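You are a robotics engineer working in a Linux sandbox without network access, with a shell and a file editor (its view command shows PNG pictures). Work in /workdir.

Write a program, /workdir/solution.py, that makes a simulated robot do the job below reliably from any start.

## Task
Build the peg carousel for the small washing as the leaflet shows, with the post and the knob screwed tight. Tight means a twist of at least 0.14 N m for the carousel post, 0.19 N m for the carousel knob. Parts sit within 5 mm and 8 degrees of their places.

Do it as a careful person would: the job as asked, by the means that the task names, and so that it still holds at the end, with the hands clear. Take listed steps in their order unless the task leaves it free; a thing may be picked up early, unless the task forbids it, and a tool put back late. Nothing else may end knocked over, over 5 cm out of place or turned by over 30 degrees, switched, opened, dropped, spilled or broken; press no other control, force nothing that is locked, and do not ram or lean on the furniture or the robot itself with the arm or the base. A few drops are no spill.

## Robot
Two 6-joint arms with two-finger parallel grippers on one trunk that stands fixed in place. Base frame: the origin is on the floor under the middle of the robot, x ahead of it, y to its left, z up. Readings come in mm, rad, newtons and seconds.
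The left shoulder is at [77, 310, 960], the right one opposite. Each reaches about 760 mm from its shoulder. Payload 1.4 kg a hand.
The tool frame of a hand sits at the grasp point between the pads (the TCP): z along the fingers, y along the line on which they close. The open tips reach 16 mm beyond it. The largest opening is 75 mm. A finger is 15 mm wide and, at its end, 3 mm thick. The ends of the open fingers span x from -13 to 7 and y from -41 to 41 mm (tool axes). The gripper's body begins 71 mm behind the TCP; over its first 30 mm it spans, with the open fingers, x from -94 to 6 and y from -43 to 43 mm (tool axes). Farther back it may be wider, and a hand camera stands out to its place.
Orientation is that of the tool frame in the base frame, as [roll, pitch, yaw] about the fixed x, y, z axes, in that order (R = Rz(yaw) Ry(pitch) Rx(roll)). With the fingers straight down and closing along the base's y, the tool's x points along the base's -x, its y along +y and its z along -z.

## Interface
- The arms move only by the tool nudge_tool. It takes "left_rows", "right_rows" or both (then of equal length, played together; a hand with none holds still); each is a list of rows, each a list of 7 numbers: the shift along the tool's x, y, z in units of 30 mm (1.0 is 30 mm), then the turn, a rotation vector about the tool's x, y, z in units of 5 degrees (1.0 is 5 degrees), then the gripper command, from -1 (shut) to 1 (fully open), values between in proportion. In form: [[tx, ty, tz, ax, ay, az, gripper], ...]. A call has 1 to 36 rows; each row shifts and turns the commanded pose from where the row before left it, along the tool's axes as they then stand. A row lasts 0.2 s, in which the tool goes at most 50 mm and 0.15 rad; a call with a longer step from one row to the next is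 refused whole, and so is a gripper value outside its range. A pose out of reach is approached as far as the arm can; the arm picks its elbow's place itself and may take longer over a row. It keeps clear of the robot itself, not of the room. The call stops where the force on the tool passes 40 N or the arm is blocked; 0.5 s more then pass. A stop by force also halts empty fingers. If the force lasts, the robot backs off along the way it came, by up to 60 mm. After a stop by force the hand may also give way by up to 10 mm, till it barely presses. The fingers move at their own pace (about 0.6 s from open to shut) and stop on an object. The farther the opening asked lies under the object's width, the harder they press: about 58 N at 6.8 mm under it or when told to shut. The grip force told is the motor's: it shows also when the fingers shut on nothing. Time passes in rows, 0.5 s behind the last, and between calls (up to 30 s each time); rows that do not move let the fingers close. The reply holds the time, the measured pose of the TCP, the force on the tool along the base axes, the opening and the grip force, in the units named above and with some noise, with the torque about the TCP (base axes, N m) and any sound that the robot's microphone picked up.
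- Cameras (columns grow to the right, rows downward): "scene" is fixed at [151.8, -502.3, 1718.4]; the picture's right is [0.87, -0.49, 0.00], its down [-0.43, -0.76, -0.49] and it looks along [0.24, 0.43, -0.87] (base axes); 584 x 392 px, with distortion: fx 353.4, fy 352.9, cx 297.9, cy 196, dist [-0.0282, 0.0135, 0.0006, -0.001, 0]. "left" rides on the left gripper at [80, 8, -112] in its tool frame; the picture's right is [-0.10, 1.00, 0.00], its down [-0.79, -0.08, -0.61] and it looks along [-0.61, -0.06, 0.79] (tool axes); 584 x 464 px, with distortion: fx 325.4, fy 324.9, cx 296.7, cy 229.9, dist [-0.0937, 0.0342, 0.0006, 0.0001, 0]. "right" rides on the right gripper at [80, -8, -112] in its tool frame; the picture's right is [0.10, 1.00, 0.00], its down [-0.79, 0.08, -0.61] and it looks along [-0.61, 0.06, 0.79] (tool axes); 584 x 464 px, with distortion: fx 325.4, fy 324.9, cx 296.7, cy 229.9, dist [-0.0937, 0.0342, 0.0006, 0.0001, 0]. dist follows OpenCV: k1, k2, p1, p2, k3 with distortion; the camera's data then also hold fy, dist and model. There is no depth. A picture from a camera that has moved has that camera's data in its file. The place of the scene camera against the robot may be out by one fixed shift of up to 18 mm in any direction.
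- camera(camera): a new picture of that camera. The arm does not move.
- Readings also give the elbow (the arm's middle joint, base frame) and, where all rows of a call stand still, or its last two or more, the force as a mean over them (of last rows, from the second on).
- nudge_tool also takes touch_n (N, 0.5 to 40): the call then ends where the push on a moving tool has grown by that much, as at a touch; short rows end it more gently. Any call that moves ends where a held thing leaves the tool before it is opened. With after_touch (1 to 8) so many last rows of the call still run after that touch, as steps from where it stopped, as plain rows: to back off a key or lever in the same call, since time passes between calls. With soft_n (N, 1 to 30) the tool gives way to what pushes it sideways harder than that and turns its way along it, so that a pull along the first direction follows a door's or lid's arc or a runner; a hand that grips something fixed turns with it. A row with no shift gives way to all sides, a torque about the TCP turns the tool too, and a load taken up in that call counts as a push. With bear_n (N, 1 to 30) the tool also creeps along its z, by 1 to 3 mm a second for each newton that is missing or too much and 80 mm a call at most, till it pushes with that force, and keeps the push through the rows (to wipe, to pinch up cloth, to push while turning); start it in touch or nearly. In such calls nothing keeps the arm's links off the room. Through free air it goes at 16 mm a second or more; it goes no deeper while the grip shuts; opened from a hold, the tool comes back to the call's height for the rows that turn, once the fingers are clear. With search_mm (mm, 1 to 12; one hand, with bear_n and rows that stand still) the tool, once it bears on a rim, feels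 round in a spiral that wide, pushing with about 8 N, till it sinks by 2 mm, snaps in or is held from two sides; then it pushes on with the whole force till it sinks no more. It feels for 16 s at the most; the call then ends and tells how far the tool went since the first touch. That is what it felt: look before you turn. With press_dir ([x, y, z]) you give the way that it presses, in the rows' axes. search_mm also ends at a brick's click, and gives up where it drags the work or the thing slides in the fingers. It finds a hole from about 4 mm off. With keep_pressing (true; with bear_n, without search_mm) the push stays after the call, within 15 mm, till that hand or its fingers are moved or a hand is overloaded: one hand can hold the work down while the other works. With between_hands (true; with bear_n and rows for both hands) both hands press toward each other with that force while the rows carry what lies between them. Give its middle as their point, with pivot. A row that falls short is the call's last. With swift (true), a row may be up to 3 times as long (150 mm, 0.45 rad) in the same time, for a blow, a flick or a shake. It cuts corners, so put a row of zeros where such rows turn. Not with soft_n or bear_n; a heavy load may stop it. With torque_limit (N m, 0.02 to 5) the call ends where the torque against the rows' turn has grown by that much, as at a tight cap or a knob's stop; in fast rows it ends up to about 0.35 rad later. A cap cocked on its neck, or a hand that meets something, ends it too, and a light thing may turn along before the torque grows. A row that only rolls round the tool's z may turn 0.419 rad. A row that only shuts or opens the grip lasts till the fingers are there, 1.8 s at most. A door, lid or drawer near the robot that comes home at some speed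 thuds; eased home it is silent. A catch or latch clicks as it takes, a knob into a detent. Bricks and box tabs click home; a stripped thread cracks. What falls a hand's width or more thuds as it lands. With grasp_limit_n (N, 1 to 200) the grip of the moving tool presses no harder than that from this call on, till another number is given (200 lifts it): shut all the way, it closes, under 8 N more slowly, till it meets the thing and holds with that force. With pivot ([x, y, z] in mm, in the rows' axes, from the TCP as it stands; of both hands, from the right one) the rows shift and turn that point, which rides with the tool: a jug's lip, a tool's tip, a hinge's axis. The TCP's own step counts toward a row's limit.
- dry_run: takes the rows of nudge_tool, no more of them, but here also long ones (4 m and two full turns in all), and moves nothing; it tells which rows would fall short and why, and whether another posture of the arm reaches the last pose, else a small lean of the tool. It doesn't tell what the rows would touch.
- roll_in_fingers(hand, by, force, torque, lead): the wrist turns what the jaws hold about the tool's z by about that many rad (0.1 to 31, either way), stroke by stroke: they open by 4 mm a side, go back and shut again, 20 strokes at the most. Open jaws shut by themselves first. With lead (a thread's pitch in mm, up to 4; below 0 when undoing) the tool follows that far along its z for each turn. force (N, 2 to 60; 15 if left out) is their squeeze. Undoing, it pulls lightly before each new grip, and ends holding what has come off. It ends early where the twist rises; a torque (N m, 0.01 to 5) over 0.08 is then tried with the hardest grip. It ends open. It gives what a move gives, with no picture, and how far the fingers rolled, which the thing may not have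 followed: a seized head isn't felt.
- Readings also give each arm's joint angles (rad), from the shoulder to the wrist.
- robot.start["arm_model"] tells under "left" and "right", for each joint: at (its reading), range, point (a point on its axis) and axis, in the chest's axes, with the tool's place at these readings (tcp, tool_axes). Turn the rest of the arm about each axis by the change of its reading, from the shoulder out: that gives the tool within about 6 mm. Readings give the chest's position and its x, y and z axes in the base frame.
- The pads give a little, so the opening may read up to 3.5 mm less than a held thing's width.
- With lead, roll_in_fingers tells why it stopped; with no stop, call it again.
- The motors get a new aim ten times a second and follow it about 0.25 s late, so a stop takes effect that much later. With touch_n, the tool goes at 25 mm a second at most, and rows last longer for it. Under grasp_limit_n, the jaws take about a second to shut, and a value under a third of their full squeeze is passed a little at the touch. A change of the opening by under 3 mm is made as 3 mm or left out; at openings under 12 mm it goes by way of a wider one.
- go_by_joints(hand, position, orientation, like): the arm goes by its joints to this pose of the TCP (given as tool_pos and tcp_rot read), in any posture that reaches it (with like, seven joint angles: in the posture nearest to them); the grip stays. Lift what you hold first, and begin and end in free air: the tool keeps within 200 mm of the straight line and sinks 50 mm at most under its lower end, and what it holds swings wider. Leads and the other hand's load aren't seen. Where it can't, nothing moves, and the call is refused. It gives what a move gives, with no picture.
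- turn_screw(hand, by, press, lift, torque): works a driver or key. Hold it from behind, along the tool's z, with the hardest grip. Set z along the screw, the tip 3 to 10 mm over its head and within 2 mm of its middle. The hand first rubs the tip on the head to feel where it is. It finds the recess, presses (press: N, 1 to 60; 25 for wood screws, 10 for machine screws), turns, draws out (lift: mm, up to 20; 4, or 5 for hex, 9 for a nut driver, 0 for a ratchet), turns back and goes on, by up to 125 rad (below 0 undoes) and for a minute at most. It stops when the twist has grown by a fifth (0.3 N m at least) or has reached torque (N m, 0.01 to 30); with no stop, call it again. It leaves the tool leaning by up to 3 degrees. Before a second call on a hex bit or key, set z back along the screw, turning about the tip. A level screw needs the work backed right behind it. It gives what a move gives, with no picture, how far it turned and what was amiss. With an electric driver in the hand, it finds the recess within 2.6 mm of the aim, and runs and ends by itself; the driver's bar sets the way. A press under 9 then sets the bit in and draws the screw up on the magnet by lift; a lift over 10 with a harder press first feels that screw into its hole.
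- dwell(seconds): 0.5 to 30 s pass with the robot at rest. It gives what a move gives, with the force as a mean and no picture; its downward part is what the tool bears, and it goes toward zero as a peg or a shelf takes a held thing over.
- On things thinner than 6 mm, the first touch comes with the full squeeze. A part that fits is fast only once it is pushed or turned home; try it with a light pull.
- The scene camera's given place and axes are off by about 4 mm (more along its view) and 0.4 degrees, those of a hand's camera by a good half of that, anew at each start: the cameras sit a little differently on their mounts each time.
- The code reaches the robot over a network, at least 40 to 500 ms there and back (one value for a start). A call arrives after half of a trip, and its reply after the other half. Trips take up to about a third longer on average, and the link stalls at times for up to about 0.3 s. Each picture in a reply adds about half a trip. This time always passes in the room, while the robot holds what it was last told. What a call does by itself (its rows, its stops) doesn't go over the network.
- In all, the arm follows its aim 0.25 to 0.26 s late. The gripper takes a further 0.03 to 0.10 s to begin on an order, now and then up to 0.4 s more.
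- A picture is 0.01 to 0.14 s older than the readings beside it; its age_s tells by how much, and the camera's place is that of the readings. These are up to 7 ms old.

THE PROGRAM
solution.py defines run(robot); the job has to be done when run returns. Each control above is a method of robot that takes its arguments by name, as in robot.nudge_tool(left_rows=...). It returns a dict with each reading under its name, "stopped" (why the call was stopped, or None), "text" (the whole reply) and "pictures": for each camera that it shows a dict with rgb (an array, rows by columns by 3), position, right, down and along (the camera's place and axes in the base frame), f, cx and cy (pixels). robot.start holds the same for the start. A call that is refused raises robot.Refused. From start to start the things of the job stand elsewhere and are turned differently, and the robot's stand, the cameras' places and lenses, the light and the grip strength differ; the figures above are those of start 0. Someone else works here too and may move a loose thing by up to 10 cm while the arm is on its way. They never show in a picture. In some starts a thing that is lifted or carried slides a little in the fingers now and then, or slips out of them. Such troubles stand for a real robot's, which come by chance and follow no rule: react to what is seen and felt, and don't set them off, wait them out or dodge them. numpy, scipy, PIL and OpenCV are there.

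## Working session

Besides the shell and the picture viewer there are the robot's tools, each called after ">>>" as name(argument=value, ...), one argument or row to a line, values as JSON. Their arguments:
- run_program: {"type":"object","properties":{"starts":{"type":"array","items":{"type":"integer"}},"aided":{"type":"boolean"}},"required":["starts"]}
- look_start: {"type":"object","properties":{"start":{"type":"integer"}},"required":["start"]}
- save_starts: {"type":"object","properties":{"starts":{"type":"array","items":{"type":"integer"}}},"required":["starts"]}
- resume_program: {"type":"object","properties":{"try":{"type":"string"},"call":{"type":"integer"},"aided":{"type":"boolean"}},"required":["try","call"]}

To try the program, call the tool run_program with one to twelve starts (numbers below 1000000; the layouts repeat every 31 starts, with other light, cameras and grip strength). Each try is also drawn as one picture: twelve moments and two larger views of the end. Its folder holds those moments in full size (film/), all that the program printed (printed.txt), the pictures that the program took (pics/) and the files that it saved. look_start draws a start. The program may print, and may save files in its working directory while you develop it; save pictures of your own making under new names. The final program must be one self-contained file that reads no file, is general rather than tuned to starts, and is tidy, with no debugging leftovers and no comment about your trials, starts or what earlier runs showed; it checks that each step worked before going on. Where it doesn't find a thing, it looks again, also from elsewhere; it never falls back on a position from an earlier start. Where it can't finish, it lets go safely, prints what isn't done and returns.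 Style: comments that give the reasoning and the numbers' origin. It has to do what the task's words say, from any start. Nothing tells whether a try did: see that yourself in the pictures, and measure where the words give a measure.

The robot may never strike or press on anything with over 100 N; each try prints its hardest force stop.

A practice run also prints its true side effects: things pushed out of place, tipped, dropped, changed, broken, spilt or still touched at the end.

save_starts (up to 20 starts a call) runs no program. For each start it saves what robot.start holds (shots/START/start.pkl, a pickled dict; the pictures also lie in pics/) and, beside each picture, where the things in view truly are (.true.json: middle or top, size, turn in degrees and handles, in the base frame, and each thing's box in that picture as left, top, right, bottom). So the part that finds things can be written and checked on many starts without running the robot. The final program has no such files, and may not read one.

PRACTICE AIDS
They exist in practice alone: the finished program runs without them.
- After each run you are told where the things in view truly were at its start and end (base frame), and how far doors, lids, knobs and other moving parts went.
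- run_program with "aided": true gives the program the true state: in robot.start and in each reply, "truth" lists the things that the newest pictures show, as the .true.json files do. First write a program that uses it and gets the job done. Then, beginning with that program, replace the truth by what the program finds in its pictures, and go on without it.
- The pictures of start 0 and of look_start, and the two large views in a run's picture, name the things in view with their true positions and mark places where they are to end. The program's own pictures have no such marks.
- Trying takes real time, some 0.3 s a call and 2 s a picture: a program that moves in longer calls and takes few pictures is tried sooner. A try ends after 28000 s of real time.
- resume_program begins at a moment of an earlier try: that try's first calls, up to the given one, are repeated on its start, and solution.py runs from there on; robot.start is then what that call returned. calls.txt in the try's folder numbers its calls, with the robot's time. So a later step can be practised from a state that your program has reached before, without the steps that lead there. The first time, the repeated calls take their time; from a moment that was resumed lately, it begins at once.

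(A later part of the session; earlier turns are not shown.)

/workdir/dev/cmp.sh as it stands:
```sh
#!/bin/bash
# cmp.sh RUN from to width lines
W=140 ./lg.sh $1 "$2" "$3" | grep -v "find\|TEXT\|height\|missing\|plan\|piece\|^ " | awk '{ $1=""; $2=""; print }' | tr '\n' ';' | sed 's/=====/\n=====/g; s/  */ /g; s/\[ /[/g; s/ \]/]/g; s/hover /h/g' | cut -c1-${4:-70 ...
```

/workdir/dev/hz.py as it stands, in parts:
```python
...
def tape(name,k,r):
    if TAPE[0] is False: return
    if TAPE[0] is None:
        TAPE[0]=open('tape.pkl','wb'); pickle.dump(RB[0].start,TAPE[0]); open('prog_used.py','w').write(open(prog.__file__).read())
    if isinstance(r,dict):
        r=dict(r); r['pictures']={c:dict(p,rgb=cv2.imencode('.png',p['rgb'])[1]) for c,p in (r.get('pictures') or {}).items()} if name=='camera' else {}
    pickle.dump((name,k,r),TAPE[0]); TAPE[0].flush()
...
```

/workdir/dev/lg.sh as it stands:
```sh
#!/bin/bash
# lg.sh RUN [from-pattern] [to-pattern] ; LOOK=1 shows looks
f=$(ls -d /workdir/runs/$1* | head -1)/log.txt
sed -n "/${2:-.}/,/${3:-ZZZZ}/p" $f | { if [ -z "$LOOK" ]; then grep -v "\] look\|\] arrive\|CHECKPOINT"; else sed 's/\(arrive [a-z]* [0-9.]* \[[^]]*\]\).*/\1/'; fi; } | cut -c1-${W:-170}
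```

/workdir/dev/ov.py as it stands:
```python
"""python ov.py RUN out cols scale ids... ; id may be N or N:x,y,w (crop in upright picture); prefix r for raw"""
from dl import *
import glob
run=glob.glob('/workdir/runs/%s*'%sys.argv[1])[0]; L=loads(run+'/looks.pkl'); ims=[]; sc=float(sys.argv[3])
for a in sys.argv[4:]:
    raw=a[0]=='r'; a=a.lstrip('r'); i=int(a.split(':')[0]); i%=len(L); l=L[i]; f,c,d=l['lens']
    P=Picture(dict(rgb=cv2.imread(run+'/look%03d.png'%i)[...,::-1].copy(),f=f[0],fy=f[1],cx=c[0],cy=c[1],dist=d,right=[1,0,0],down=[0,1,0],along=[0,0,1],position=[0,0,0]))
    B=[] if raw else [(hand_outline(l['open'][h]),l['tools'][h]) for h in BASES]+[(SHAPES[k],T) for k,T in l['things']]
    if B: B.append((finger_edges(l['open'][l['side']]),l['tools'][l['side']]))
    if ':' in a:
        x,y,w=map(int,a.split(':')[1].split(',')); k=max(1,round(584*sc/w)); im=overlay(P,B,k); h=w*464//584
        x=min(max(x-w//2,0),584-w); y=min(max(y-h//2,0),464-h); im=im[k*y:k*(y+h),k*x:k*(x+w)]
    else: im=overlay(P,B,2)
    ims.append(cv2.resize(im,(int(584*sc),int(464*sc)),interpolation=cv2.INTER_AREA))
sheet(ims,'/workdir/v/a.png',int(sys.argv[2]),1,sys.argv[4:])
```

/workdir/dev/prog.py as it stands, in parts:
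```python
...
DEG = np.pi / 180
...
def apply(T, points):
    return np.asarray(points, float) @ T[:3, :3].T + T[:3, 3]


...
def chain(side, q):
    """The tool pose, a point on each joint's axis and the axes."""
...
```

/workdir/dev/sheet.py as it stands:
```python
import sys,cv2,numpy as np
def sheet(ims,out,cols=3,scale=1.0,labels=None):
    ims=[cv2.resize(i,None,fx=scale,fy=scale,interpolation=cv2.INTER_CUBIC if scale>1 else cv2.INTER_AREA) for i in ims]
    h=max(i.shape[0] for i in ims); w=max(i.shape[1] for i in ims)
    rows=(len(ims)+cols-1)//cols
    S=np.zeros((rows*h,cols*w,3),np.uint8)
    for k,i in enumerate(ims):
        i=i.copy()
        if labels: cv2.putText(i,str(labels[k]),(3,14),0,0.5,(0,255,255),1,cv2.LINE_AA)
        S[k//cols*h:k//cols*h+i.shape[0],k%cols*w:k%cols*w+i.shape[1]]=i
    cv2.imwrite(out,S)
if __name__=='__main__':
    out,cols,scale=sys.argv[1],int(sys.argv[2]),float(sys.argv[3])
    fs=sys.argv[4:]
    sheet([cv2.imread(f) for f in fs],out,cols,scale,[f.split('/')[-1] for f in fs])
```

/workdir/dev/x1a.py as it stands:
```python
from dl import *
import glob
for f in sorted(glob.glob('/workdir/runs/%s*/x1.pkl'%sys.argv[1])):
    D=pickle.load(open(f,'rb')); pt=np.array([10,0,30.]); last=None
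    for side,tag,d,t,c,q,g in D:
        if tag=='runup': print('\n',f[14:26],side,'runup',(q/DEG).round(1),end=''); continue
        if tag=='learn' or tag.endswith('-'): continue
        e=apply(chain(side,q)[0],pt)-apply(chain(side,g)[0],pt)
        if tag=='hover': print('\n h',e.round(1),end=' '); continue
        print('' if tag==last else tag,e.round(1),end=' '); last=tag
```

```bash
cd /workdir/dev; python3 x1a.py 034 | sed 's/  */ /g; s/\[ /[/g; s/ \]/]/g; s/-0\. /0 /g; s/0\. /0 /g'
```

```text
 034_start0/x left runup [-1.2 -1.6 4.6 -4.5 2.6 2.1]
 h [-0.1 -0.2 -0.2] rest [-0.3 -0.2 -0.2] rows4 [0.2 0.1 0.4] [0.2 -0.1 0.2] [0.9 -0.2 -0.2] [0.1 0.8 -1.] 
 h [-0.8 -0.1 -0.3] rest [-0.9 -0.1 -0.3] rowsA [-0.3 0.3 0.2] rowsA+ [-0.4 0.2 0.2] 
 h [0.1 0.1 0.5] rest [-0.1 0 0.5] rowsB [0.9 0.7 0.8] rowsB+ [0.9 0.8 0.8] 
 h [-0.1 -0.1 0.] rest [-0.1 -0.1 0.1] joints4 [-0.2 -0.1 0.1] [-0.3 0.1 -0.7] [-0.3 -0.1 -0.1] [-0.5 -0.2 -0.6] 
 h [0.5 0.3 -0.1] rest [0.3 0.2 -0.1] line4 [0.3 0 0.6] [0.1 0.4 -0.3] [0.1 -0.1 -0.2] [-0.2 -0.6 0.1] 
 h [0.1 -0.1 -0.5] rest [-0.1 -0.1 -0.5] fast [-0.8 -0.3 0.4] [-1.2 -0.5 -0.2] 
 h [-0.5 0 -0.4] rest [-0.5 -0.1 -0.4] rows4 [0 0.1 0.6] [-0.5 0.4 -0.1] [-0.3 -0.1 -0.1] [0.2 0.6 0.] 
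 h [-0.3 0 -0.] rest [-0.5 0 -0.1] rowsA [0.2 -0.1 -0.2] rowsA+ [0.2 0.1 -0.2] 
 h [0.3 0.1 0.5] rest [0.2 0.1 0.5] rowsB [0.9 1. 0.1] rowsB+ [0.8 1. 0.1] 
 h [-0.2 0.4 -0.] rest [-0.3 0.4 -0.] joints4 [-0.1 0 -0.4] [-0.2 -0.1 0.1] [-0.3 0.4 -0.3] [-0.2 -0.2 0.2] 
 h [0.1 -0.4 0.1] rest [0 -0.4 0.] line4 [0.4 0 0.6] [-0.2 0.4 0.2] [-0.2 -0.3 0.5] [0 0.1 0.6] 
 h [0.1 -0.1 0.3] rest [-0.1 -0.2 0.2] fast [-0.8 0 -0.5] [-1.4 -0.4 -0.6] 
 034_start0/x right runup [-0.8 -1.3 4.6 -4.7 2.2 1.6]
 h [0.4 0.3 -0.1] rest [0.3 0.2 -0.1] rows4 [-0.3 -0.4 -0.1] [-0.4 0 0.7] [-0.8 0 0.7] [-1.3 -0.1 0.9] 
 h [-0.2 0 0.5] rest [-0.1 -0.1 0.6] rowsA [-1.6 -0.2 0.] rowsA+ [-1.5 -0.3 0.1] 
 h [-0.6 -0.8 -0.5] rest [-0.5 -0.8 -0.3] rowsB [-2.5 -0.4 0.1] rowsB+ [-2.4 -0.4 0.1] 
 h [0 0.6 -0.] rest [0 0.5 -0.] joints4 [0.2 0.5 0.1] [0.1 0.3 0.5] [0.2 0.2 0.1] [0.3 0.4 1.2] 
 h [0.4 -0.1 -0.1] rest [0.3 -0.2 -0.1] line4 [0.3 -0.5 -0.1] [0.4 -0.7 0.] [0.1 0.2 0.] [0.2 0.3 0.1] 
 h [0.3 -0.4 0.2] rest [0.2 -0.5 0.2] fast [-0.8 -0.7 0.] [-0.8 -0.7 -0.1] 
 h [-0.8 -0.2 0.3] rest [-0.6 -0.2 0.5] rows4 [-1.3 0.3 0.5] [-0.5 0.2 0.7] [-1. 0.1 0.6] [-1.9 -0.6 0.1] 
 h [0 0.6 -0.1] rest [0 0.5 -0.2] rowsA [-0.1 0 0.7] rowsA+ [-0.1 0 0.7] 
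 h [0.1 0.1 -0.1] rest [0.1 0 -0.1] rowsB [-1. -0.3 1.3] rowsB+ [-1.1 -0.4 1.3] 
 h [0 0.5 0.] rest [-0.1 0.4 0.] joints4 [0.3 0.2 0.9] [0.4 0.2 0.4] [-0.2 0.1 0.4] [-0.1 0.7 -0.] 
 h [0.5 0.4 -0.1] rest [0.4 0.3 -0.1] line4 [0.5 -0.4 0.7] [0.3 -0.6 0.4] [-1.2 -1.3 -0.7] [-0.2 -0.7 -0.1] 
 h [0.2 -0.3 0.6] rest [0.2 -0.4 0.6] fast [-0.4 -0.9 0.] [-0.9 -1.5 0.] 
 034_start13/ left runup [-1.2 -1.6 4.6 -4.5 2.6 2.1]
 h [0 -0.3 0.1] rest [0 0.2 0.1] rows4 [-0.4 0.3 0.] [0 0.5 -0.8] [0.5 0.5 -0.5] [1.1 0.4 -0.2] 
 h [0 0.2 -0.1] rest [-0.1 0.2 -0.1] rowsA [-0.4 0.2 0.] rowsA+ [-0.4 0.1 -0.1] 
 h [-0.5 0.1 -0.] rest [-0.5 0.1 -0.1] rowsB [0.8 1.1 0.4] rowsB+ [0.8 1. 0.4] 
 h [0 0.1 -0.2] rest [-0.1 0.1 -0.2] joints4 [0.1 0.1 0.3] [0.3 0.5 0.5] [-0.4 0.3 0.] [0 -0.1 0.4] 
 h [0.2 -0.1 -0.4] rest [0 -0.1 -0.5] line4 [0.2 0.8 0.2] [0.2 -0.4 0.8] [0.4 0.7 0.3] [0.5 0 1.] 
 h [0.2 0.2 0.2] rest [0.1 0.1 0.2] fast [-1. 0 0.1] [-0.2 0.9 0.] 
 h [-0.2 -0.3 0.1] rest [-0.2 -0.3 0.2] rows4 [0 -0.9 0.4] [0.5 0.4 0.1] [-0.2 0.4 -0.5] [1. 0.8 0.2] 
 h [-0.2 0 -0.1] rest [-0.1 -0.1 -0.] rowsA [-0.6 0.3 0.] rowsA+ [-0.5 0.3 -0.1] 
 h [-0.1 0.2 0.4] rest [-0.2 0.1 0.3] rowsB [1. 0.3 -0.8] rowsB+ [1.1 0.4 -0.8] 
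 h [0.6 -0.3 -0.1] rest [0.5 -0.4 -0.2] joints4 [0.5 0.2 0.4] [-0.1 0.2 -0.2] [-0.2 -0.1 0.3] [0.4 0.6 -0.1] 
 h [0.4 0 -0.5] rest [0.2 0 -0.6] line4 [0.3 0 0.6] [0.4 -0.2 0.9] [-0.2 -0.1 0.7] [0.1 -0.3 1.2] 
 h [-0.3 0.2 -0.] rest [-0.4 0.2 -0.] fast [-1.5 0.1 0.] [-1.6 0.3 -0.4] 
 034_start13/ right runup [-0.8 -1.3 4.6 -4.7 2.2 1.6]
 h [0.5 0 0.3] rest [0.5 -0.2 0.3] rows4 [-0.4 -0.3 0.6] [0.6 -0.4 0.7] [-0.3 -0.3 1.1] [-0.7 0.6 0.9] 
 h [0.1 0.2 -0.1] rest [0.1 0.1 -0.1] rowsA [-0.4 -0.4 0.5] rowsA+ [-0.4 -0.5 0.3] 
 h [0.2 0.2 0.4] rest [0.2 0 0.4] rowsB [-1. 0.1 0.5] rowsB+ [-1. 0.1 0.5] 
 h [-0.2 0 0.1] rest [-0.2 -0.1 0.1] joints4 [-0.1 -0.1 0.1] [-0.2 -0.3 -0.1] [-0.3 -0.7 -0.1] [-0.1 0.4 0.1] 
 h [0.3 -0.2 -0.1] rest [0.3 -0.4 -0.2] line4 [-0.3 1. 0.2] [-0.9 0.2 -0.9] [-0.1 -0.4 -0.7] [-0.7 0.7 -0.3] 
 h [0 0.1 -0.4] rest [0 0 -0.4] fast [-0.7 -0.7 -1.1] [-0.4 -0.1 -0.1] 
 h [0 0.2 -0.1] rest [-0.1 0.1 -0.1] rows4 [-0.1 -0.2 -0.4] [-0.2 0.6 1.5] [-1. -0.5 0.8] [-1.5 -0.3 0.9] 
 h [0.1 -0.3 -0.2] rest [0.1 -0.4 -0.3] rowsA [-0.6 -0.5 -0.5] rowsA+ [-0.4 -0.4 -0.5] 
 h [-0.1 0.1 0.3] rest [-0.1 -0.1 0.2] rowsB [-1.3 -0.3 1.4] rowsB+ [-1.7 -0.2 0.5] 
 h [0 -0.2 -0.2] rest [0 -0.4 -0.2] joints4 [0.1 -0.3 0.3] [-0.2 -0.5 -0.4] [0.2 -0.2 0.3] [0 0 0.6] 
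 h [-0.3 0.2 0.3] rest [-0.3 0 0.3] line4 [-0.4 0.2 -0.5] [-0.3 0.3 0.2] [0.5 -0.4 -0.4] [-0.6 -0.3 -1.3] 
 h [-0.3 -0.2 -0.3] rest [-0.3 -0.3 -0.3] fast [-0.5 -0.5 0.2] [0.1 -0.7 0.4] 
```

```bash
cd /workdir/dev; python3 - <<'EOF'
from dl import *
import glob
np.set_printoptions(precision=2,suppress=True,linewidth=160)
for f in sorted(glob.glob('/workdir/runs/034*/x1.pkl')):
    D=pickle.load(open(f,'rb')); pt=np.array([10,0,30.])
    for s in ('left','right'):
        out={}
        for k,(side,tag,d,t,c,q,g) in enumerate(D):
            if side!=s or tag in('runup','learn'): continue
            e=apply(chain(side,q)[0],pt)-apply(chain(side,g)[0],pt)
            out.setdefault(tag,[]).append(np.r_[e,(c-q)/DEG,t-D[k-1][3]])
        print(f[14:26],s)
        for tag in ('hover','rest','joints4-','joints4','line4','rows4','fast'):
            a=np.array(out[tag]); print('  %-9s'%tag,a[:,:3].mean(0),a[:,:3].std(0),'lag',a[:,3:9].mean(0),a[:,3:9].std(0),a[:,9].mean().round(1))
EOF
```

```text
034_start0/x left
  hover     [-0.06 -0.01 -0.01] [0.32 0.21 0.31] lag [-0.06 -0.22  0.13 -0.42  0.5   0.49] [0.08 0.1  0.12 0.15 0.13 0.13] 3.9
  rest      [-0.2  -0.04 -0.02] [0.3  0.21 0.3 ] lag [-0.05 -0.19  0.09 -0.41  0.5   0.48] [0.08 0.1  0.12 0.15 0.13 0.14] 3.1
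  joints4-  [-0.55 -0.1   0.02] [0.15 0.3  0.42] lag [-0.04 -0.32  0.27 -0.64  0.51  0.44] [0.1  0.06 0.12 0.11 0.19 0.15] 0.8
  joints4   [-0.27 -0.05 -0.21] [0.1  0.19 0.32] lag [-0.05 -0.28  0.17 -0.48  0.49  0.43] [0.08 0.09 0.15 0.14 0.18 0.15] 1.1
  line4     [0.03 0.01 0.26] [0.21 0.31 0.35] lag [-0.01 -0.08  0.07 -0.35  0.4   0.54] [0.1  0.06 0.13 0.15 0.14 0.07] 1.6
  rows4     [ 0.11  0.2  -0.02] [0.4  0.35 0.44] lag [-0.13 -0.31  0.22 -0.42  0.57  0.6 ] [0.07 0.12 0.18 0.14 0.14 0.11] 1.6
  fast      [-1.06 -0.29 -0.22] [0.27 0.18 0.39] lag [-0.07 -0.35  0.26 -0.72  0.65  0.56] [0.08 0.06 0.06 0.07 0.09 0.15] 0.8
034_start0/x right
  hover     [0.02 0.05 0.05] [0.39 0.42 0.29] lag [-0.06 -0.31  0.17 -0.64  0.52  0.55] [0.05 0.13 0.2  0.16 0.09 0.08] 16.7
  rest      [ 0.01 -0.04  0.08] [0.31 0.39 0.3 ] lag [-0.05 -0.3   0.16 -0.64  0.52  0.54] [0.05 0.12 0.19 0.17 0.1  0.08] 3.1
  joints4-  [-0.03 -0.09  0.34] [0.31 0.39 0.56] lag [-0.08 -0.36  0.31 -0.81  0.6   0.6 ] [0.06 0.13 0.24 0.17 0.13 0.1 ] 0.8
  joints4   [0.16 0.3  0.46] [0.19 0.18 0.41] lag [-0.1  -0.34  0.27 -0.67  0.58  0.58] [0.07 0.12 0.23 0.25 0.16 0.12] 1.1
  line4     [ 0.06 -0.46  0.04] [0.51 0.51 0.39] lag [-0.02 -0.2   0.09 -0.58  0.43  0.36] [0.09 0.11 0.18 0.22 0.27 0.26] 1.6
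  rows4     [-0.94 -0.06  0.52] [0.5  0.29 0.3 ] lag [-0.2  -0.13  0.01 -0.61  0.74  0.69] [0.07 0.08 0.14 0.14 0.14 0.11] 1.6
  fast      [-0.72 -0.97  0.01] [0.2  0.33 0.03] lag [-0.13 -0.23  0.06 -0.72  0.74  0.66] [0.03 0.04 0.04 0.03 0.05 0.08] 0.8
034_start13/ left
  hover     [ 0.   -0.01 -0.05] [0.28 0.21 0.24] lag [-0.05 -0.18  0.07 -0.52  0.43  0.45] [0.07 0.1  0.11 0.13 0.14 0.16] 4.4
  rest      [-0.08  0.   -0.07] [0.26 0.2  0.26] lag [-0.05 -0.16  0.05 -0.52  0.42  0.44] [0.07 0.11 0.11 0.12 0.14 0.15] 3.1
  joints4-  [-0.21  0.11  0.26] [0.41 0.36 0.34] lag [-0.1  -0.23  0.21 -0.72  0.49  0.51] [0.1  0.05 0.11 0.09 0.16 0.16] 0.9
  joints4   [0.07 0.19 0.21] [0.3  0.23 0.24] lag [-0.1  -0.22  0.18 -0.63  0.44  0.48] [0.11 0.05 0.09 0.09 0.22 0.16] 1.2
  line4     [0.22 0.06 0.71] [0.2  0.44 0.32] lag [-0.13 -0.19  0.21 -0.6   0.51  0.19] [0.08 0.11 0.17 0.14 0.06 0.4 ] 1.7
  rows4     [ 0.3   0.29 -0.15] [0.51 0.47 0.38] lag [-0.11 -0.27  0.13 -0.49  0.41  0.48] [0.07 0.16 0.16 0.11 0.16 0.12] 1.7
  fast      [-1.09  0.32 -0.07] [0.55 0.36 0.19] lag [-0.06 -0.26  0.14 -0.78  0.43  0.54] [0.06 0.18 0.23 0.17 0.03 0.14] 0.8
034_start13/ right
  hover     [0.03 0.01 0.  ] [0.23 0.18 0.26] lag [-0.03 -0.29  0.18 -0.66  0.34  0.55] [0.06 0.07 0.12 0.13 0.12 0.1 ] 17.5
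  rest      [ 0.02 -0.14 -0.02] [0.23 0.19 0.27] lag [-0.01 -0.26  0.14 -0.65  0.34  0.53] [0.06 0.08 0.12 0.13 0.12 0.1 ] 3.1
  joints4-  [-0.31 -0.5   0.13] [0.1  0.22 0.18] lag [-0.07 -0.31  0.27 -0.83  0.48  0.53] [0.07 0.13 0.2  0.21 0.15 0.1 ] 0.9
  joints4   [-0.06 -0.2   0.11] [0.15 0.31 0.27] lag [-0.07 -0.3   0.22 -0.69  0.46  0.5 ] [0.07 0.13 0.21 0.22 0.16 0.12] 1.1
  line4     [-0.34  0.17 -0.44] [0.41 0.48 0.49] lag [-0.05  0.03 -0.28 -0.22  0.12  0.09] [0.07 0.08 0.16 0.12 0.24 0.1 ] 1.7
  rows4     [-0.46 -0.12  0.75] [0.59 0.43 0.5 ] lag [-0.17 -0.14  0.11 -0.68  0.55  0.52] [0.09 0.07 0.18 0.19 0.21 0.14] 1.7
  fast      [-0.36 -0.52 -0.13] [0.29 0.23 0.59] lag [-0.11 -0.45  0.44 -1.    0.54  0.48] [0.03 0.02 0.11 0.07 0.06 0.08] 0.9
```

```bash
cd /workdir/dev; for s in 1 4 20; do ./cmp.sh 033_start$s "fitting the dish" "tightening" 420 6; done; for s in 0 1 4 9 13 20; do echo "-- $s"; grep "piece" /workdir/runs/033_start$s/log.txt | awk '{printf "%d:%s ", $4, $5} END {print ""}' | cut -c1-900; done
```

```text
 
===== fitting the dish; in hand [0.4 -0.12 -3.71 0.01 0.7 0.17]; view [0.42 -0.83 -0.37]; carried [-5.81 1.16 29.29]; h[-2.93 0.28 4.12]; h[-3.16 2.19 4.31]; h[-1.16 1.75 3.99]; h[-2.72 1.13 4.99]; TROUBLE the dish can't be lined up; 
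===== fitting the dish; view None; carried [-5.2 1.31 28.13]; h[-3.48 -1.31 4.13]; h[-1.16 1.59 3.9]; h[-2.2 1.41 4.28]; h[-1.88 0.71 4.95]; pushed [0.81 -4.07 4.48] [0.0, 2.1, 3.4]; h[-0.93 2.86 5.06]; h[-2.24 0.5 4.26]; h[-3.57 1.78 4.81]; h[-2.3 2.13 5.12]; pushed [0.23 0.78 1.29] [-1.1, -4.3, -0.2]; after True [0.18 0.63 0.29 0. -0.03 0.]; 
===== fitting the post; in hand [-1.59 5.1 -0.66 2.24 0.74 0.26]; view [0.41 -0.78 -0.47]; carried [2.28 -12.14 21.62]; view [0.79 -0.03 -0.62]; h[1.56 -14.53 0.07]; h[-4.85 1.79 8.87]; h[-3.22 0.8 8.03]; h[-1.3 0.35 8.56]; pushed [-0.3 0.12 -0.72] [3.3, 4.7, 0.5]; start thread 60; after True [-0.02 -0.1 -0.14 0.01 -0.05 -0.]; 
===== tightening the post;
 
===== fitting the dish; in hand [0.45 1.23 -0.68 -0.44 0.47 1.24]; view [-0.27 -0.69 -0.67]; carried [-0.52 -3.56 29.09]; h[-1.04 -1.48 4.45]; h[-0.69 -1.39 6.92]; h[-1.31 -1.34 6.26]; h[-0.64 -1.21 6.29]; pushed [-0.22 -4.82 4.95] [-1.7, -1.2, 3.7]; h[-0.66 -0.89 4.87]; h[-1.52 -0.44 6.17]; h[-1.73 -1.03 5.51]; h[-0.09 0.17 7.08]; pushed [0.82 -0.55 1.84] [-0.4, -1.0, 2.6]; view [-0.27 -0.69 -0.67]; h[0.07 -0.69 5.4
===== fitting the dish; view [-0.27 -0.69 -0.67]; carried [-2.6 -2. 28.91]; h[-1.27 -0.49 4.6]; h[-0.41 -1.14 6.64]; h[-0.27 -0.97 5.85]; h[-1.28 -1.22 7.18]; pushed [0.77 -4.37 4.68] [-1.8, -0.5, 4.3]; h[-2.08 -1.04 4.39]; h[-0.93 -0.26 6.58]; h[-1.05 0.03 7.84]; h[-1.13 0.17 7.08]; pushed [0.2 -0.57 1.65] [-0.3, -1.2, 4.0]; view [-0.27 -0.69 -0.67]; h[0.17 -0.16 5.84]; h[0.42 -0.18 6.18]; h[-1.26 -0.53 6.31]; h[-0.
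===== fitting the post; in hand [-3.4 -0.86 -0.05 -0.23 1.18 0.27]; view [0.38 -0.85 -0.37]; carried [-4.46 -0.6 21.4]; view [0.78 -0.08 -0.62]; h[-11.43 8.22 1.89]; h[5.68 -6.54 8.67]; h[3.93 -2. 8.94]; h[1.68 -1.61 8.39]; pushed [0.25 -1.69 0.34] [0.5, 2.2, 0.9]; start thread 80; after True [0.04 0.02 -0.01 -0.01 0.04 0.]; 
===== tightening the post;
 
===== fitting the dish; TROUBLE the dish isn't where it was; 
===== fitting the dish; in hand [1.93 0.31 -3.34 0.85 1.98 2.76]; view [0.6 0.6 -0.53]; carried [1.41 -1.22 27.78]; h[0.64 2.22 4.91]; h[1. 0.75 7.53]; h[-0.52 -0.11 7.43]; pushed [-1.45 -2.07 4.14] [-0.6, 1.3, 5.8]; h[1.85 0.38 6.02]; h[0.97 1.22 7.09]; pushed [0.26 0.06 0.25] [0.0, 0.7, 2.3]; after True [0.38 0.13 0.12 -0.06 0.01 0.]; 
===== fitting the post; in hand [0.43 0.03 0.18 -0.01 -0.46 -0.01]; view [0.65 -0.6 -0.47]; carried [-11.28 -0.75 20.11]; view [0.28 -0.88 -0.37]; h[-1.1 -2.9 6.77]; h[1.26 -1.22 8.37]; h[2. 0.45 7.83]; h[1.82 -0.26 8.77]; pushed [3.39 -1.34 1.48] [-0.5, -0.8, 4.3]; h[-0.21 0.6 8.24]; h[0.32 0.45 8.21]; h[1.15 -0.52 8.61]; h[0.03 0.68 8.59]; pushed [2.38 -0.17 1.96] [-1.1, -1.9, 2.8]; view [0.65 -0.6 -0.47]; h[-1.03 
===== fitting the post; view [0.5 -0.78 -0.37]; carried [-1.05 -7.65 19.29]; view [0.65 -0.6 -0.47]; h[-4.42 1.53 2.24]; h[2.09 0.48 6.69]; h[2.31 0.48 8.54]; h[1.8 -0.74 8.02]; pushed [-0.75 -1.03 -0.71] [2.4, 2.9, 2.1]; start thread 64; after True [-0.05 -0.11 0.05 0.06 -0.03 0.]; 
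===== tightening the post;
-- 0
154:0.0 244:-0.05 334:-0.01 424:0.01 514:-0.04 604:-0.0 694:0.0 784:-0.01 874:0.01 964:-0.02 1054:0.0 1144:0.0 1234:0.0 1324:-0.01 1414:-0.01 1434:0.15 1439:0.18 1444:0.18 1449:0.21 
-- 1
146:0.01 236:-0.02 326:0.0 416:0.03 506:0.0 596:-0.02 686:0.02 776:0.0 866:0.0 956:0.02 1046:0.0 1136:-0.03 1226:0.01 1316:-0.02 1406:-0.03 1496:-0.01 1516:0.04 1536:0.38 1541:0.51 
-- 4
166:-0.02 256:0.01 346:-0.01 436:-0.02 526:-0.01 616:0.02 706:0.0 796:0.0 886:0.01 976:-0.03 1066:0.01 1156:0.01 1246:0.04 1336:0.02 1426:0.01 1446:0.03 1466:0.0 1486:-0.03 1506:0.17 1511:0.3 
-- 9
186:-0.01 276:0.01 366:-0.02 456:0.02 546:-0.03 636:0.03 726:-0.03 816:0.06 906:-0.03 996:-0.03 1086:0.03 1176:-0.02 1266:-0.01 1356:-0.01 1446:0.03 1466:0.0 1486:0.03 1506:0.0 1526:0.03 1536:0.03 1556:0.05 1576:0.41 1581:0.36 178:0.04 244:0.0 334:0.03 400:0.0 490:0.04 556:0.02 646:0.02 712:0.01 802:0.01 868:0.03 958:-0.03 1024:0.01 1114:0.02 1180:0.02 1270:0.01 1336:-0.02 1426:0.01 1492:0.0 1582:0.02 1648:-0.01 1738:-0.01 1804:0.02 1824:0.0 1844:0.02 1864:-0.0 1884:0.02 1904:0.0 1924:-0.02 1944:0.02 1960:0.03 1980:0.03 2000:0.02 2020:0.0 2040:0.0 2060:0.0 2080:0.02 2100:0.06 2116:0.12 2136:0.26 2141:0.34 
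-- 13
142:0.03 232:-0.08 322:-0.01 412:-0.0 502:0.0 592:-0.02 682:-0.01 772:0.02 862:0.0 952:-0.03 1042:-0.01 1132:-0.02 1222:-0.01 1312:0.02 1402:0.0 1492:-0.02 1512:0.03 1532:0.0 1552:0.0 1572:0.25 1577:0.3 
-- 20
150:0.02 240:0.02 330:-0.03 420:-0.01 510:-0.01 600:0.01 690:-0.05 780:0.03 870:0.02 960:-0.0 1050:-0.02 1140:0.03 1230:0.02 1320:-0.02 1410:0.02 1500:-0.02 1520:0.42 1525:0.29 
```

```bash
cd /workdir/dev; sed -n '/fitting the dish/,/tightening/p' /workdir/runs/033_start1/log.txt | grep "arrive\|hover\|=====" | cut -c1-150 | sed 's/  */ /g' | head -42; python3 - <<'EOF'
import pickle,numpy as np
f=open('/workdir/runs/033_start1/tape.pkl','rb'); pickle.load(f); n=0
while n<75:
    name,k,r=pickle.load(f); n+=1
    if 48<n and name in('dwell',) and isinstance(r,dict): print(n,name,r['right_contact_force'],r['left_contact_force'])
EOF
```

```text
[38 107s] ===== fitting the dish
[48 129s] arrive right [ 37. 59. 58. 52. -26. 1.] [-1. -1. 1. -1. 1. 1.] [ 0.07 -0.15 -0.14 0.28 0.11 0.13] miss [ 0.5 -1. -1.8]
[60 154s] arrive right [ 70. 48. 78. 26. -14. 46.] [-1. -1. 1. -1. 1. 1.] [ 0.08 -0.2 0.13 -0.25 0.2 -0.1 ] miss [ 0.8 -1.3 -1. ]
[62 154s] hover [-2.93 0.28 4.12]
[65 160s] arrive right [ 70. 48. 78. 26. -14. 46.] [-1. -1. 1. -1. 1. 1.] [-0.05 -0.03 -0.02 -0.22 -0.21 0.49] miss [-1.3 -0.4 -0.4]
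[66 160s] hover [-3.16 2.19 4.31]
[69 165s] arrive right [ 70. 49. 78. 27. -14. 46.] [-1. -1. 1. -1. 1. 1.] [ 0.08 -0.01 -0.09 0.11 -0.54 -0.17] miss [-0.3 0.4 -0.6]
[70 165s] hover [-1.16 1.75 3.99]
[73 171s] arrive right [ 70. 48. 78. 27. -14. 46.] [-1. -1. 1. -1. 1. 1.] [-0.14 0.02 -0.24 0.03 0.23 0.11] miss [-0.7 -0.7 -0.4]
[74 171s] hover [-2.72 1.13 4.99]
[76 175s] ===== fitting the dish
[82 188s] arrive right [ 71. 58. 59. 40. -20. 29.] [-1. -1. 1. -1. 1. 1.] [ 0.12 -0.03 -0.17 -0.05 0.05 0.11] miss [ 0.7 -1.7 -1.1]
[83 188s] hover [-3.48 -1.31 4.13]
[86 194s] arrive right [ 71. 58. 59. 40. -20. 29.] [-1. -1. 1. -1. 1. 1.] [-0.04 -0.11 -0.05 0.19 -0.32 -0.26] miss [-0.7 0.8 -1. ]
[87 194s] hover [-1.16 1.59 3.9 ]
[90 198s] arrive right [ 71. 58. 59. 41. -20. 29.] [-1. -1. 1. -1. 1. 1.] [-0.07 -0.14 0.06 -0.13 -0.17 -0.11] miss [-0.9 0. -0.7]
[91 198s] hover [-2.2 1.41 4.28]
[94 204s] arrive right [ 71. 58. 59. 41. -20. 29.] [-1. -1. 1. -1. 1. 1.] [-0.04 0.01 -0.22 0.23 -0.06 -0.03] miss [-0.3 0.1 -0.5]
[95 204s] hover [-1.88 0.71 4.95]
[98 209s] arrive right [ 71. 59. 59. 40. -20. 29.] [-1. -1. 1. -1. 1. 1.] [ 0.05 -0.08 0.49 -0.47 0.55 -0.05] miss [ 2. -0.4 2.5]
[104 217s] arrive right [ 71. 59. 57. 43. -19. 29.] [-1. -1. 1. -1. 1. 1.] [-0.04 0.03 0.18 0.05 -0. 0.04] miss [-0.2 1.2 0.8]
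[105 217s] hover [-0.93 2.86 5.06]
[108 222s] arrive right [ 71. 58. 58. 41. -20. 30.] [-1. -1. 1. -1. 1. 1.] [ 0.02 -0.34 0.48 -0.42 -0.01 0.01] miss [ 0.2 -0.2 -0.7]
[109 222s] hover [-2.24 0.5 4.26]
[112 228s] arrive right [ 71. 58. 59. 41. -20. 30.] [-1. -1. 1. -1. 1. 1.] [ 0.01 0.14 -0.35 0.02 -0.04 0.14] miss [-0.6 -1.2 -0.3]
[113 228s] hover [-3.57 1.78 4.81]
[116 233s] arrive right [ 71. 58. 59. 41. -20. 30.] [-1. -1. 1. -1. 1. 1.] [-0.04 -0.18 0.3 -0.34 -0.09 -0.04] miss [-0.5 -0. -0.1]
[117 233s] hover [-2.3 2.13 5.12]
[120 238s] arrive right [ 71. 59. 59. 40. -20. 30.] [-1. -1. 1. -1. 1. 1.] [ 0.02 0.33 -0.4 0.38 0.18 -0.05] miss [0.8 0.1 1.8]
[125 244s] ===== fitting the post
[131 257s] arrive right [ 5. 15. 99. 23. 3. 9.] [ 1. 1. -1. 1. -1. -1.] [-0.04 0.19 -0.41 0.5 -0.03 0.06] miss [-0.2 0.6 -0.3]
[146 304s] arrive right [55. 44. 51. 44. 12. 20.] [-1. -1. 1. -1. 1. -1.] [ 0.07 -0.34 0.13 -1.73 0.59 -0.21] miss [-1.4 -6.2 -6. ]
[148 304s] hover [ 1.56 -14.53 0.07]
[151 310s] arrive right [55. 43. 52. 43. 12. 20.] [-1. -1. 1. -1. 1. -1.] [ 0.07 -0.03 0.02 0.46 -0.66 0.3 ] miss [-0.5 2.2 1.3]
[153 310s] hover [-4.85 1.79 8.87]
[156 316s] arrive right [55. 43. 52. 43. 12. 20.] [-1. -1. 1. -1. 1. -1.] [ 0.01 0.1 -0.25 0.46 -0.3 0.16] miss [-0.4 1.3 0.8]
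[158 316s] hover [-3.22 0.8 8.03]
[161 322s] arrive right [55. 43. 52. 43. 12. 20.] [-1. -1. 1. -1. 1. -1.] [-0.11 0.33 -0.46 0.54 0.24 0.17] miss [-0.3 0.7 1.5]
[163 322s] hover [-1.3 0.35 8.56]
[166 329s] arrive right [55. 42. 55. 41. 12. 20.] [-1. -1. 1. -1. 1. -1.] [-0.03 0.06 -0.19 0.33 0.07 0.37] miss [-0.2 0.7 0.2]
[173 347s] ===== tightening the post
60 dwell [1.4, 3.3, -0.2] [0.6, 1.1, -0.3]
65 dwell [-0.4, 0.9, -1.8] [1.0, 0.7, -0.2]
69 dwell [0.6, 3.8, -1.6] [0.4, 0.6, -0.5]
73 dwell [0.4, 2.1, -1.3] [-0.2, 0.3, -0.9]
```

```bash
cd /workdir/dev; sed -n '/fitting the dish/,/fitting the post/p' /workdir/runs/033_start1/log.txt | grep "look\|hover\|pushed" | sed 's/ arm.*//; s/ peg.*//' | cut -c1-120 | head -32; python3 ov.py 033_start1 3 0.8 17 18 19 20 22 24
```

```text
[42 117s] look 16 right fing 0.80/0.0 dish 0.87/3.2 foot 0.86/0.6 disc 0.89/0.3
[45 124s] look 17 right dish 0.87/2.3
[49 129s] look 18 right dish 0.84/1.9
[53 135s] look 19 right dish* 0.86/1.3
[57 148s] look 20 left fing 0.80/0.0 dish* 0.74/4.6 foot 0.79(c0.5)/1.7
[57 148s] look 21 right dish* 0.88/1.2 foot 0.89(c0.5)/1.5
[62 154s] look 22 left fing 0.79/0.0 dish* 0.61/1.5 foot 0.84(c0.3)/0.7
[62 154s] look 23 right dish* 0.89/0.6 foot 0.84(c0.0)/0.9
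[62 154s] hover [-2.93  0.28  4.12]
[66 160s] look 24 right dish* 0.90/0.0 foot 0.83(c0.0)/1.2
[66 160s] hover [-3.16  2.19  4.31]
[70 165s] look 25 right dish* 0.90/0.2 foot 0.83(c0.0)/1.1
[70 165s] hover [-1.16  1.75  3.99]
[74 171s] look 26 right dish* 0.89/0.2 foot 0.82(c0.0)/0.8
[74 171s] hover [-2.72  1.13  4.99]
[75 171s] look 27 right dish* 0.90/0.1 foot 0.83(c0.0)/0.1
[79 182s] look 28 right dish* 0.93/0.1 foot 0.89(c0.5)/0.5
[83 188s] look 29 right dish* 0.91/0.4 foot 0.87(c0.0)/1.2
[83 188s] hover [-3.48 -1.31  4.13]
[87 194s] look 30 right dish* 0.93/0.0 foot 0.79(c0.1)/0.9
[87 194s] hover [-1.16  1.59  3.9 ]
[91 198s] look 31 right dish* 0.93/0.1 foot 0.80(c0.1)/1.0
[91 198s] hover [-2.2   1.41  4.28]
[95 204s] look 32 right dish* 0.92/0.2 foot 0.78(c0.1)/0.7
[95 204s] hover [-1.88  0.71  4.95]
[100 210s] look 33 right dish* 0.48/0.3 dish* 0.94/1.3 dish* 0.94/1.3 foot 0.80(c0.1)/1.7
[100 210s] pushed [ 0.81 -4.07  4.48] [0.0, 2.1, 3.4]
[105 217s] look 34 right dish* 0.91/1.2 foot 0.83(c0.3)/1.1
[105 217s] hover [-0.93  2.86  5.06]
[109 222s] look 35 right dish* 0.93/0.2 foot 0.81(c0.1)/0.8
[109 222s] hover [-2.24  0.5   4.26]
[113 228s] look 36 right dish* 0.91/0.1 foot 0.82(c0.1)/0.8
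```

View /workdir/v/a.png

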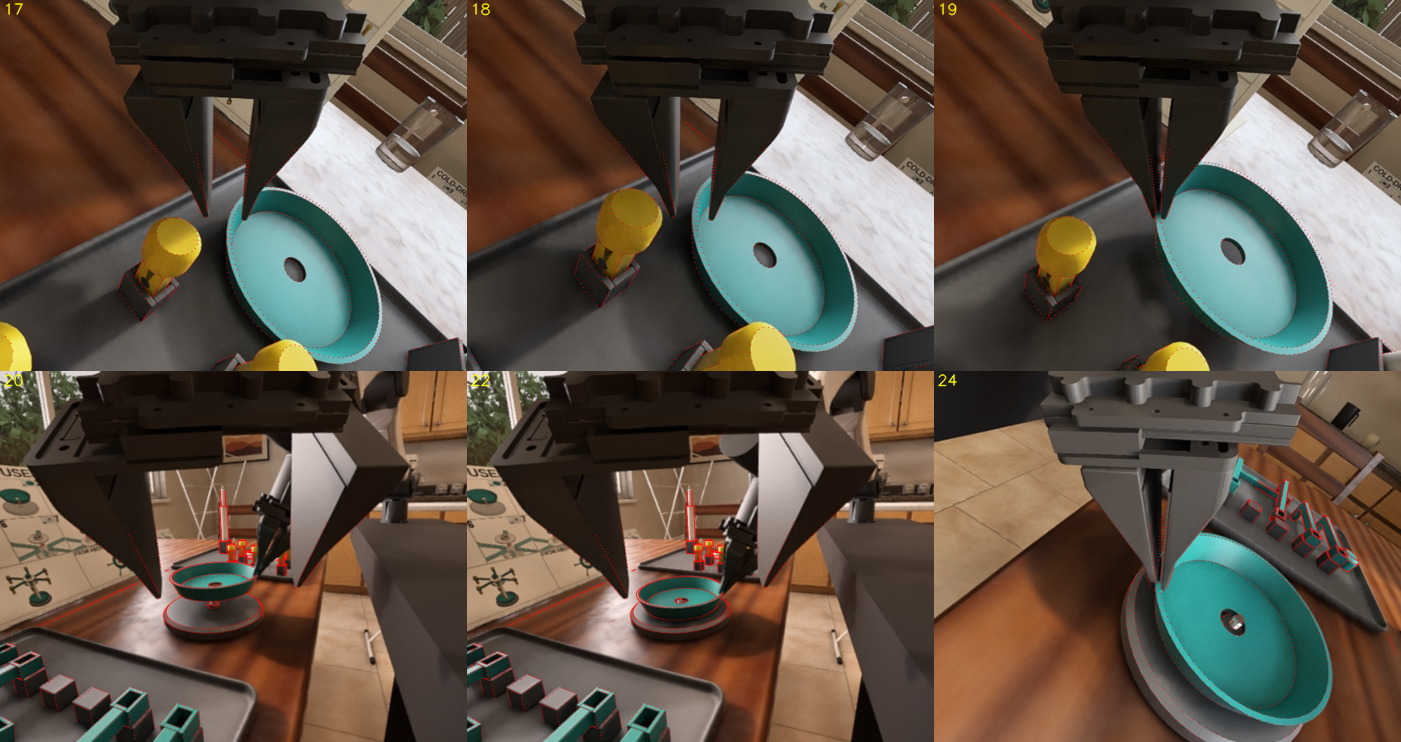

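```bash
cd /workdir/dev; cat rp.py t11.py; sed -n '/fitting the dish/,/fitting the post/p' /workdir/runs/033_start1/log.txt | grep "look 2[3-6]" | cut -c1-200
```

```text
"""replay(run, n): runs the program snapshot of a run offline up to call n and returns the Builder"""
import sys,glob,importlib.util,os,pickle
def replay(run,n,current=False):
    d=glob.glob('/workdir/runs/%s*'%run)[0]
    if not current:
        spec=importlib.util.spec_from_file_location('prog',d+'/prog_used.py'); m=importlib.util.module_from_spec(spec); sys.modules['prog']=m; spec.loader.exec_module(m)
    import hz,cv2
    ck='/tmp/rp_%s_%d.pkl'%(os.path.basename(d),n)
    T=hz.loads(d+'/tape.pkl'); hz.TAPE[0]=False; hz.LOG[0]=open('/tmp/rp_log.txt','w')
    class Stop(BaseException): pass
    class Fake:
        class Refused(Exception): pass
        start=T[0]; i=0; limit=n
        def __getattr__(s,name):
            def g(**k):
                if s.i>=s.limit: raise Stop
                s.i+=1; nm,kk,r=T[s.i]; assert nm==name,(s.i,nm,name)
                if isinstance(r,str): raise s.Refused(r)
                return dict(r,pictures={c:dict(p,rgb=cv2.imdecode(p['rgb'],1)) for c,p in r['pictures'].items()})
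            return g
    fake=Fake()
    if os.path.exists(ck) and not current:
        M=pickle.load(open(ck,'rb')); fake.i=n; M.rig.robot=hz.RB[0]=hz.Counted(fake,n)
        for t in M.world.things: t.shape=hz.SHAPES[t.kind]
    else:
        M=hz.Builder(hz.begin(fake))
        try: M.build()
        except Stop: pass
        rb=M.rig.robot; M.rig.robot=None; pickle.dump(M,open(ck,'wb')); M.rig.robot=rb
    fake.limit=10**9; M.tape=T
    return M
import sys; from rp import replay
import importlib.util,glob
run='032_start0'
d=glob.glob('/workdir/runs/%s*'%run)[0]
M=replay(run,0); import hz; from hz import *
acc=World.accept
def accept(s,f):
    p=s.one('post'); 
    if p is None or not p.holder or not 85<RB[0].n<102: return acc(s,f)
    rel=lambda:(inv(s.one('foot').T)@s.place(p))[:3,3]@s.one('foot').T[:3,:3].T
    a=rel(); acc(s,f); k=[k for k,v in SHAPES.items() if v is f.shape]
    print(RB[0].n,k,'rel',a.round(1),'->',rel().round(1),'step',deg(f.step),'sur %.1f'%f.surprise(f.step))
World.accept=accept
M=hz.Builder(M.rig.robot); M.rig.robot.rb.limit=102
try: M.build()
except BaseException as e: print(repr(e))
[62 154s] look 23 right dish* 0.89/0.6 foot 0.84(c0.0)/0.9 arm 0.84/0.9 arm 0.82/0.2 arm t 0.67/0.4
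[66 160s] look 24 right dish* 0.90/0.0 foot 0.83(c0.0)/1.2 arm 0.87/0.2 arm 0.83/0.1 arm t 0.68/0.3
[70 165s] look 25 right dish* 0.90/0.2 foot 0.83(c0.0)/1.1 arm 0.82/0.1 arm 0.83/0.1 arm t 0.69/0.2
[74 171s] look 26 right dish* 0.89/0.2 foot 0.82(c0.0)/0.8 arm 0.82/0.2 arm 0.83/0.1 arm t 0.72/0.2
```

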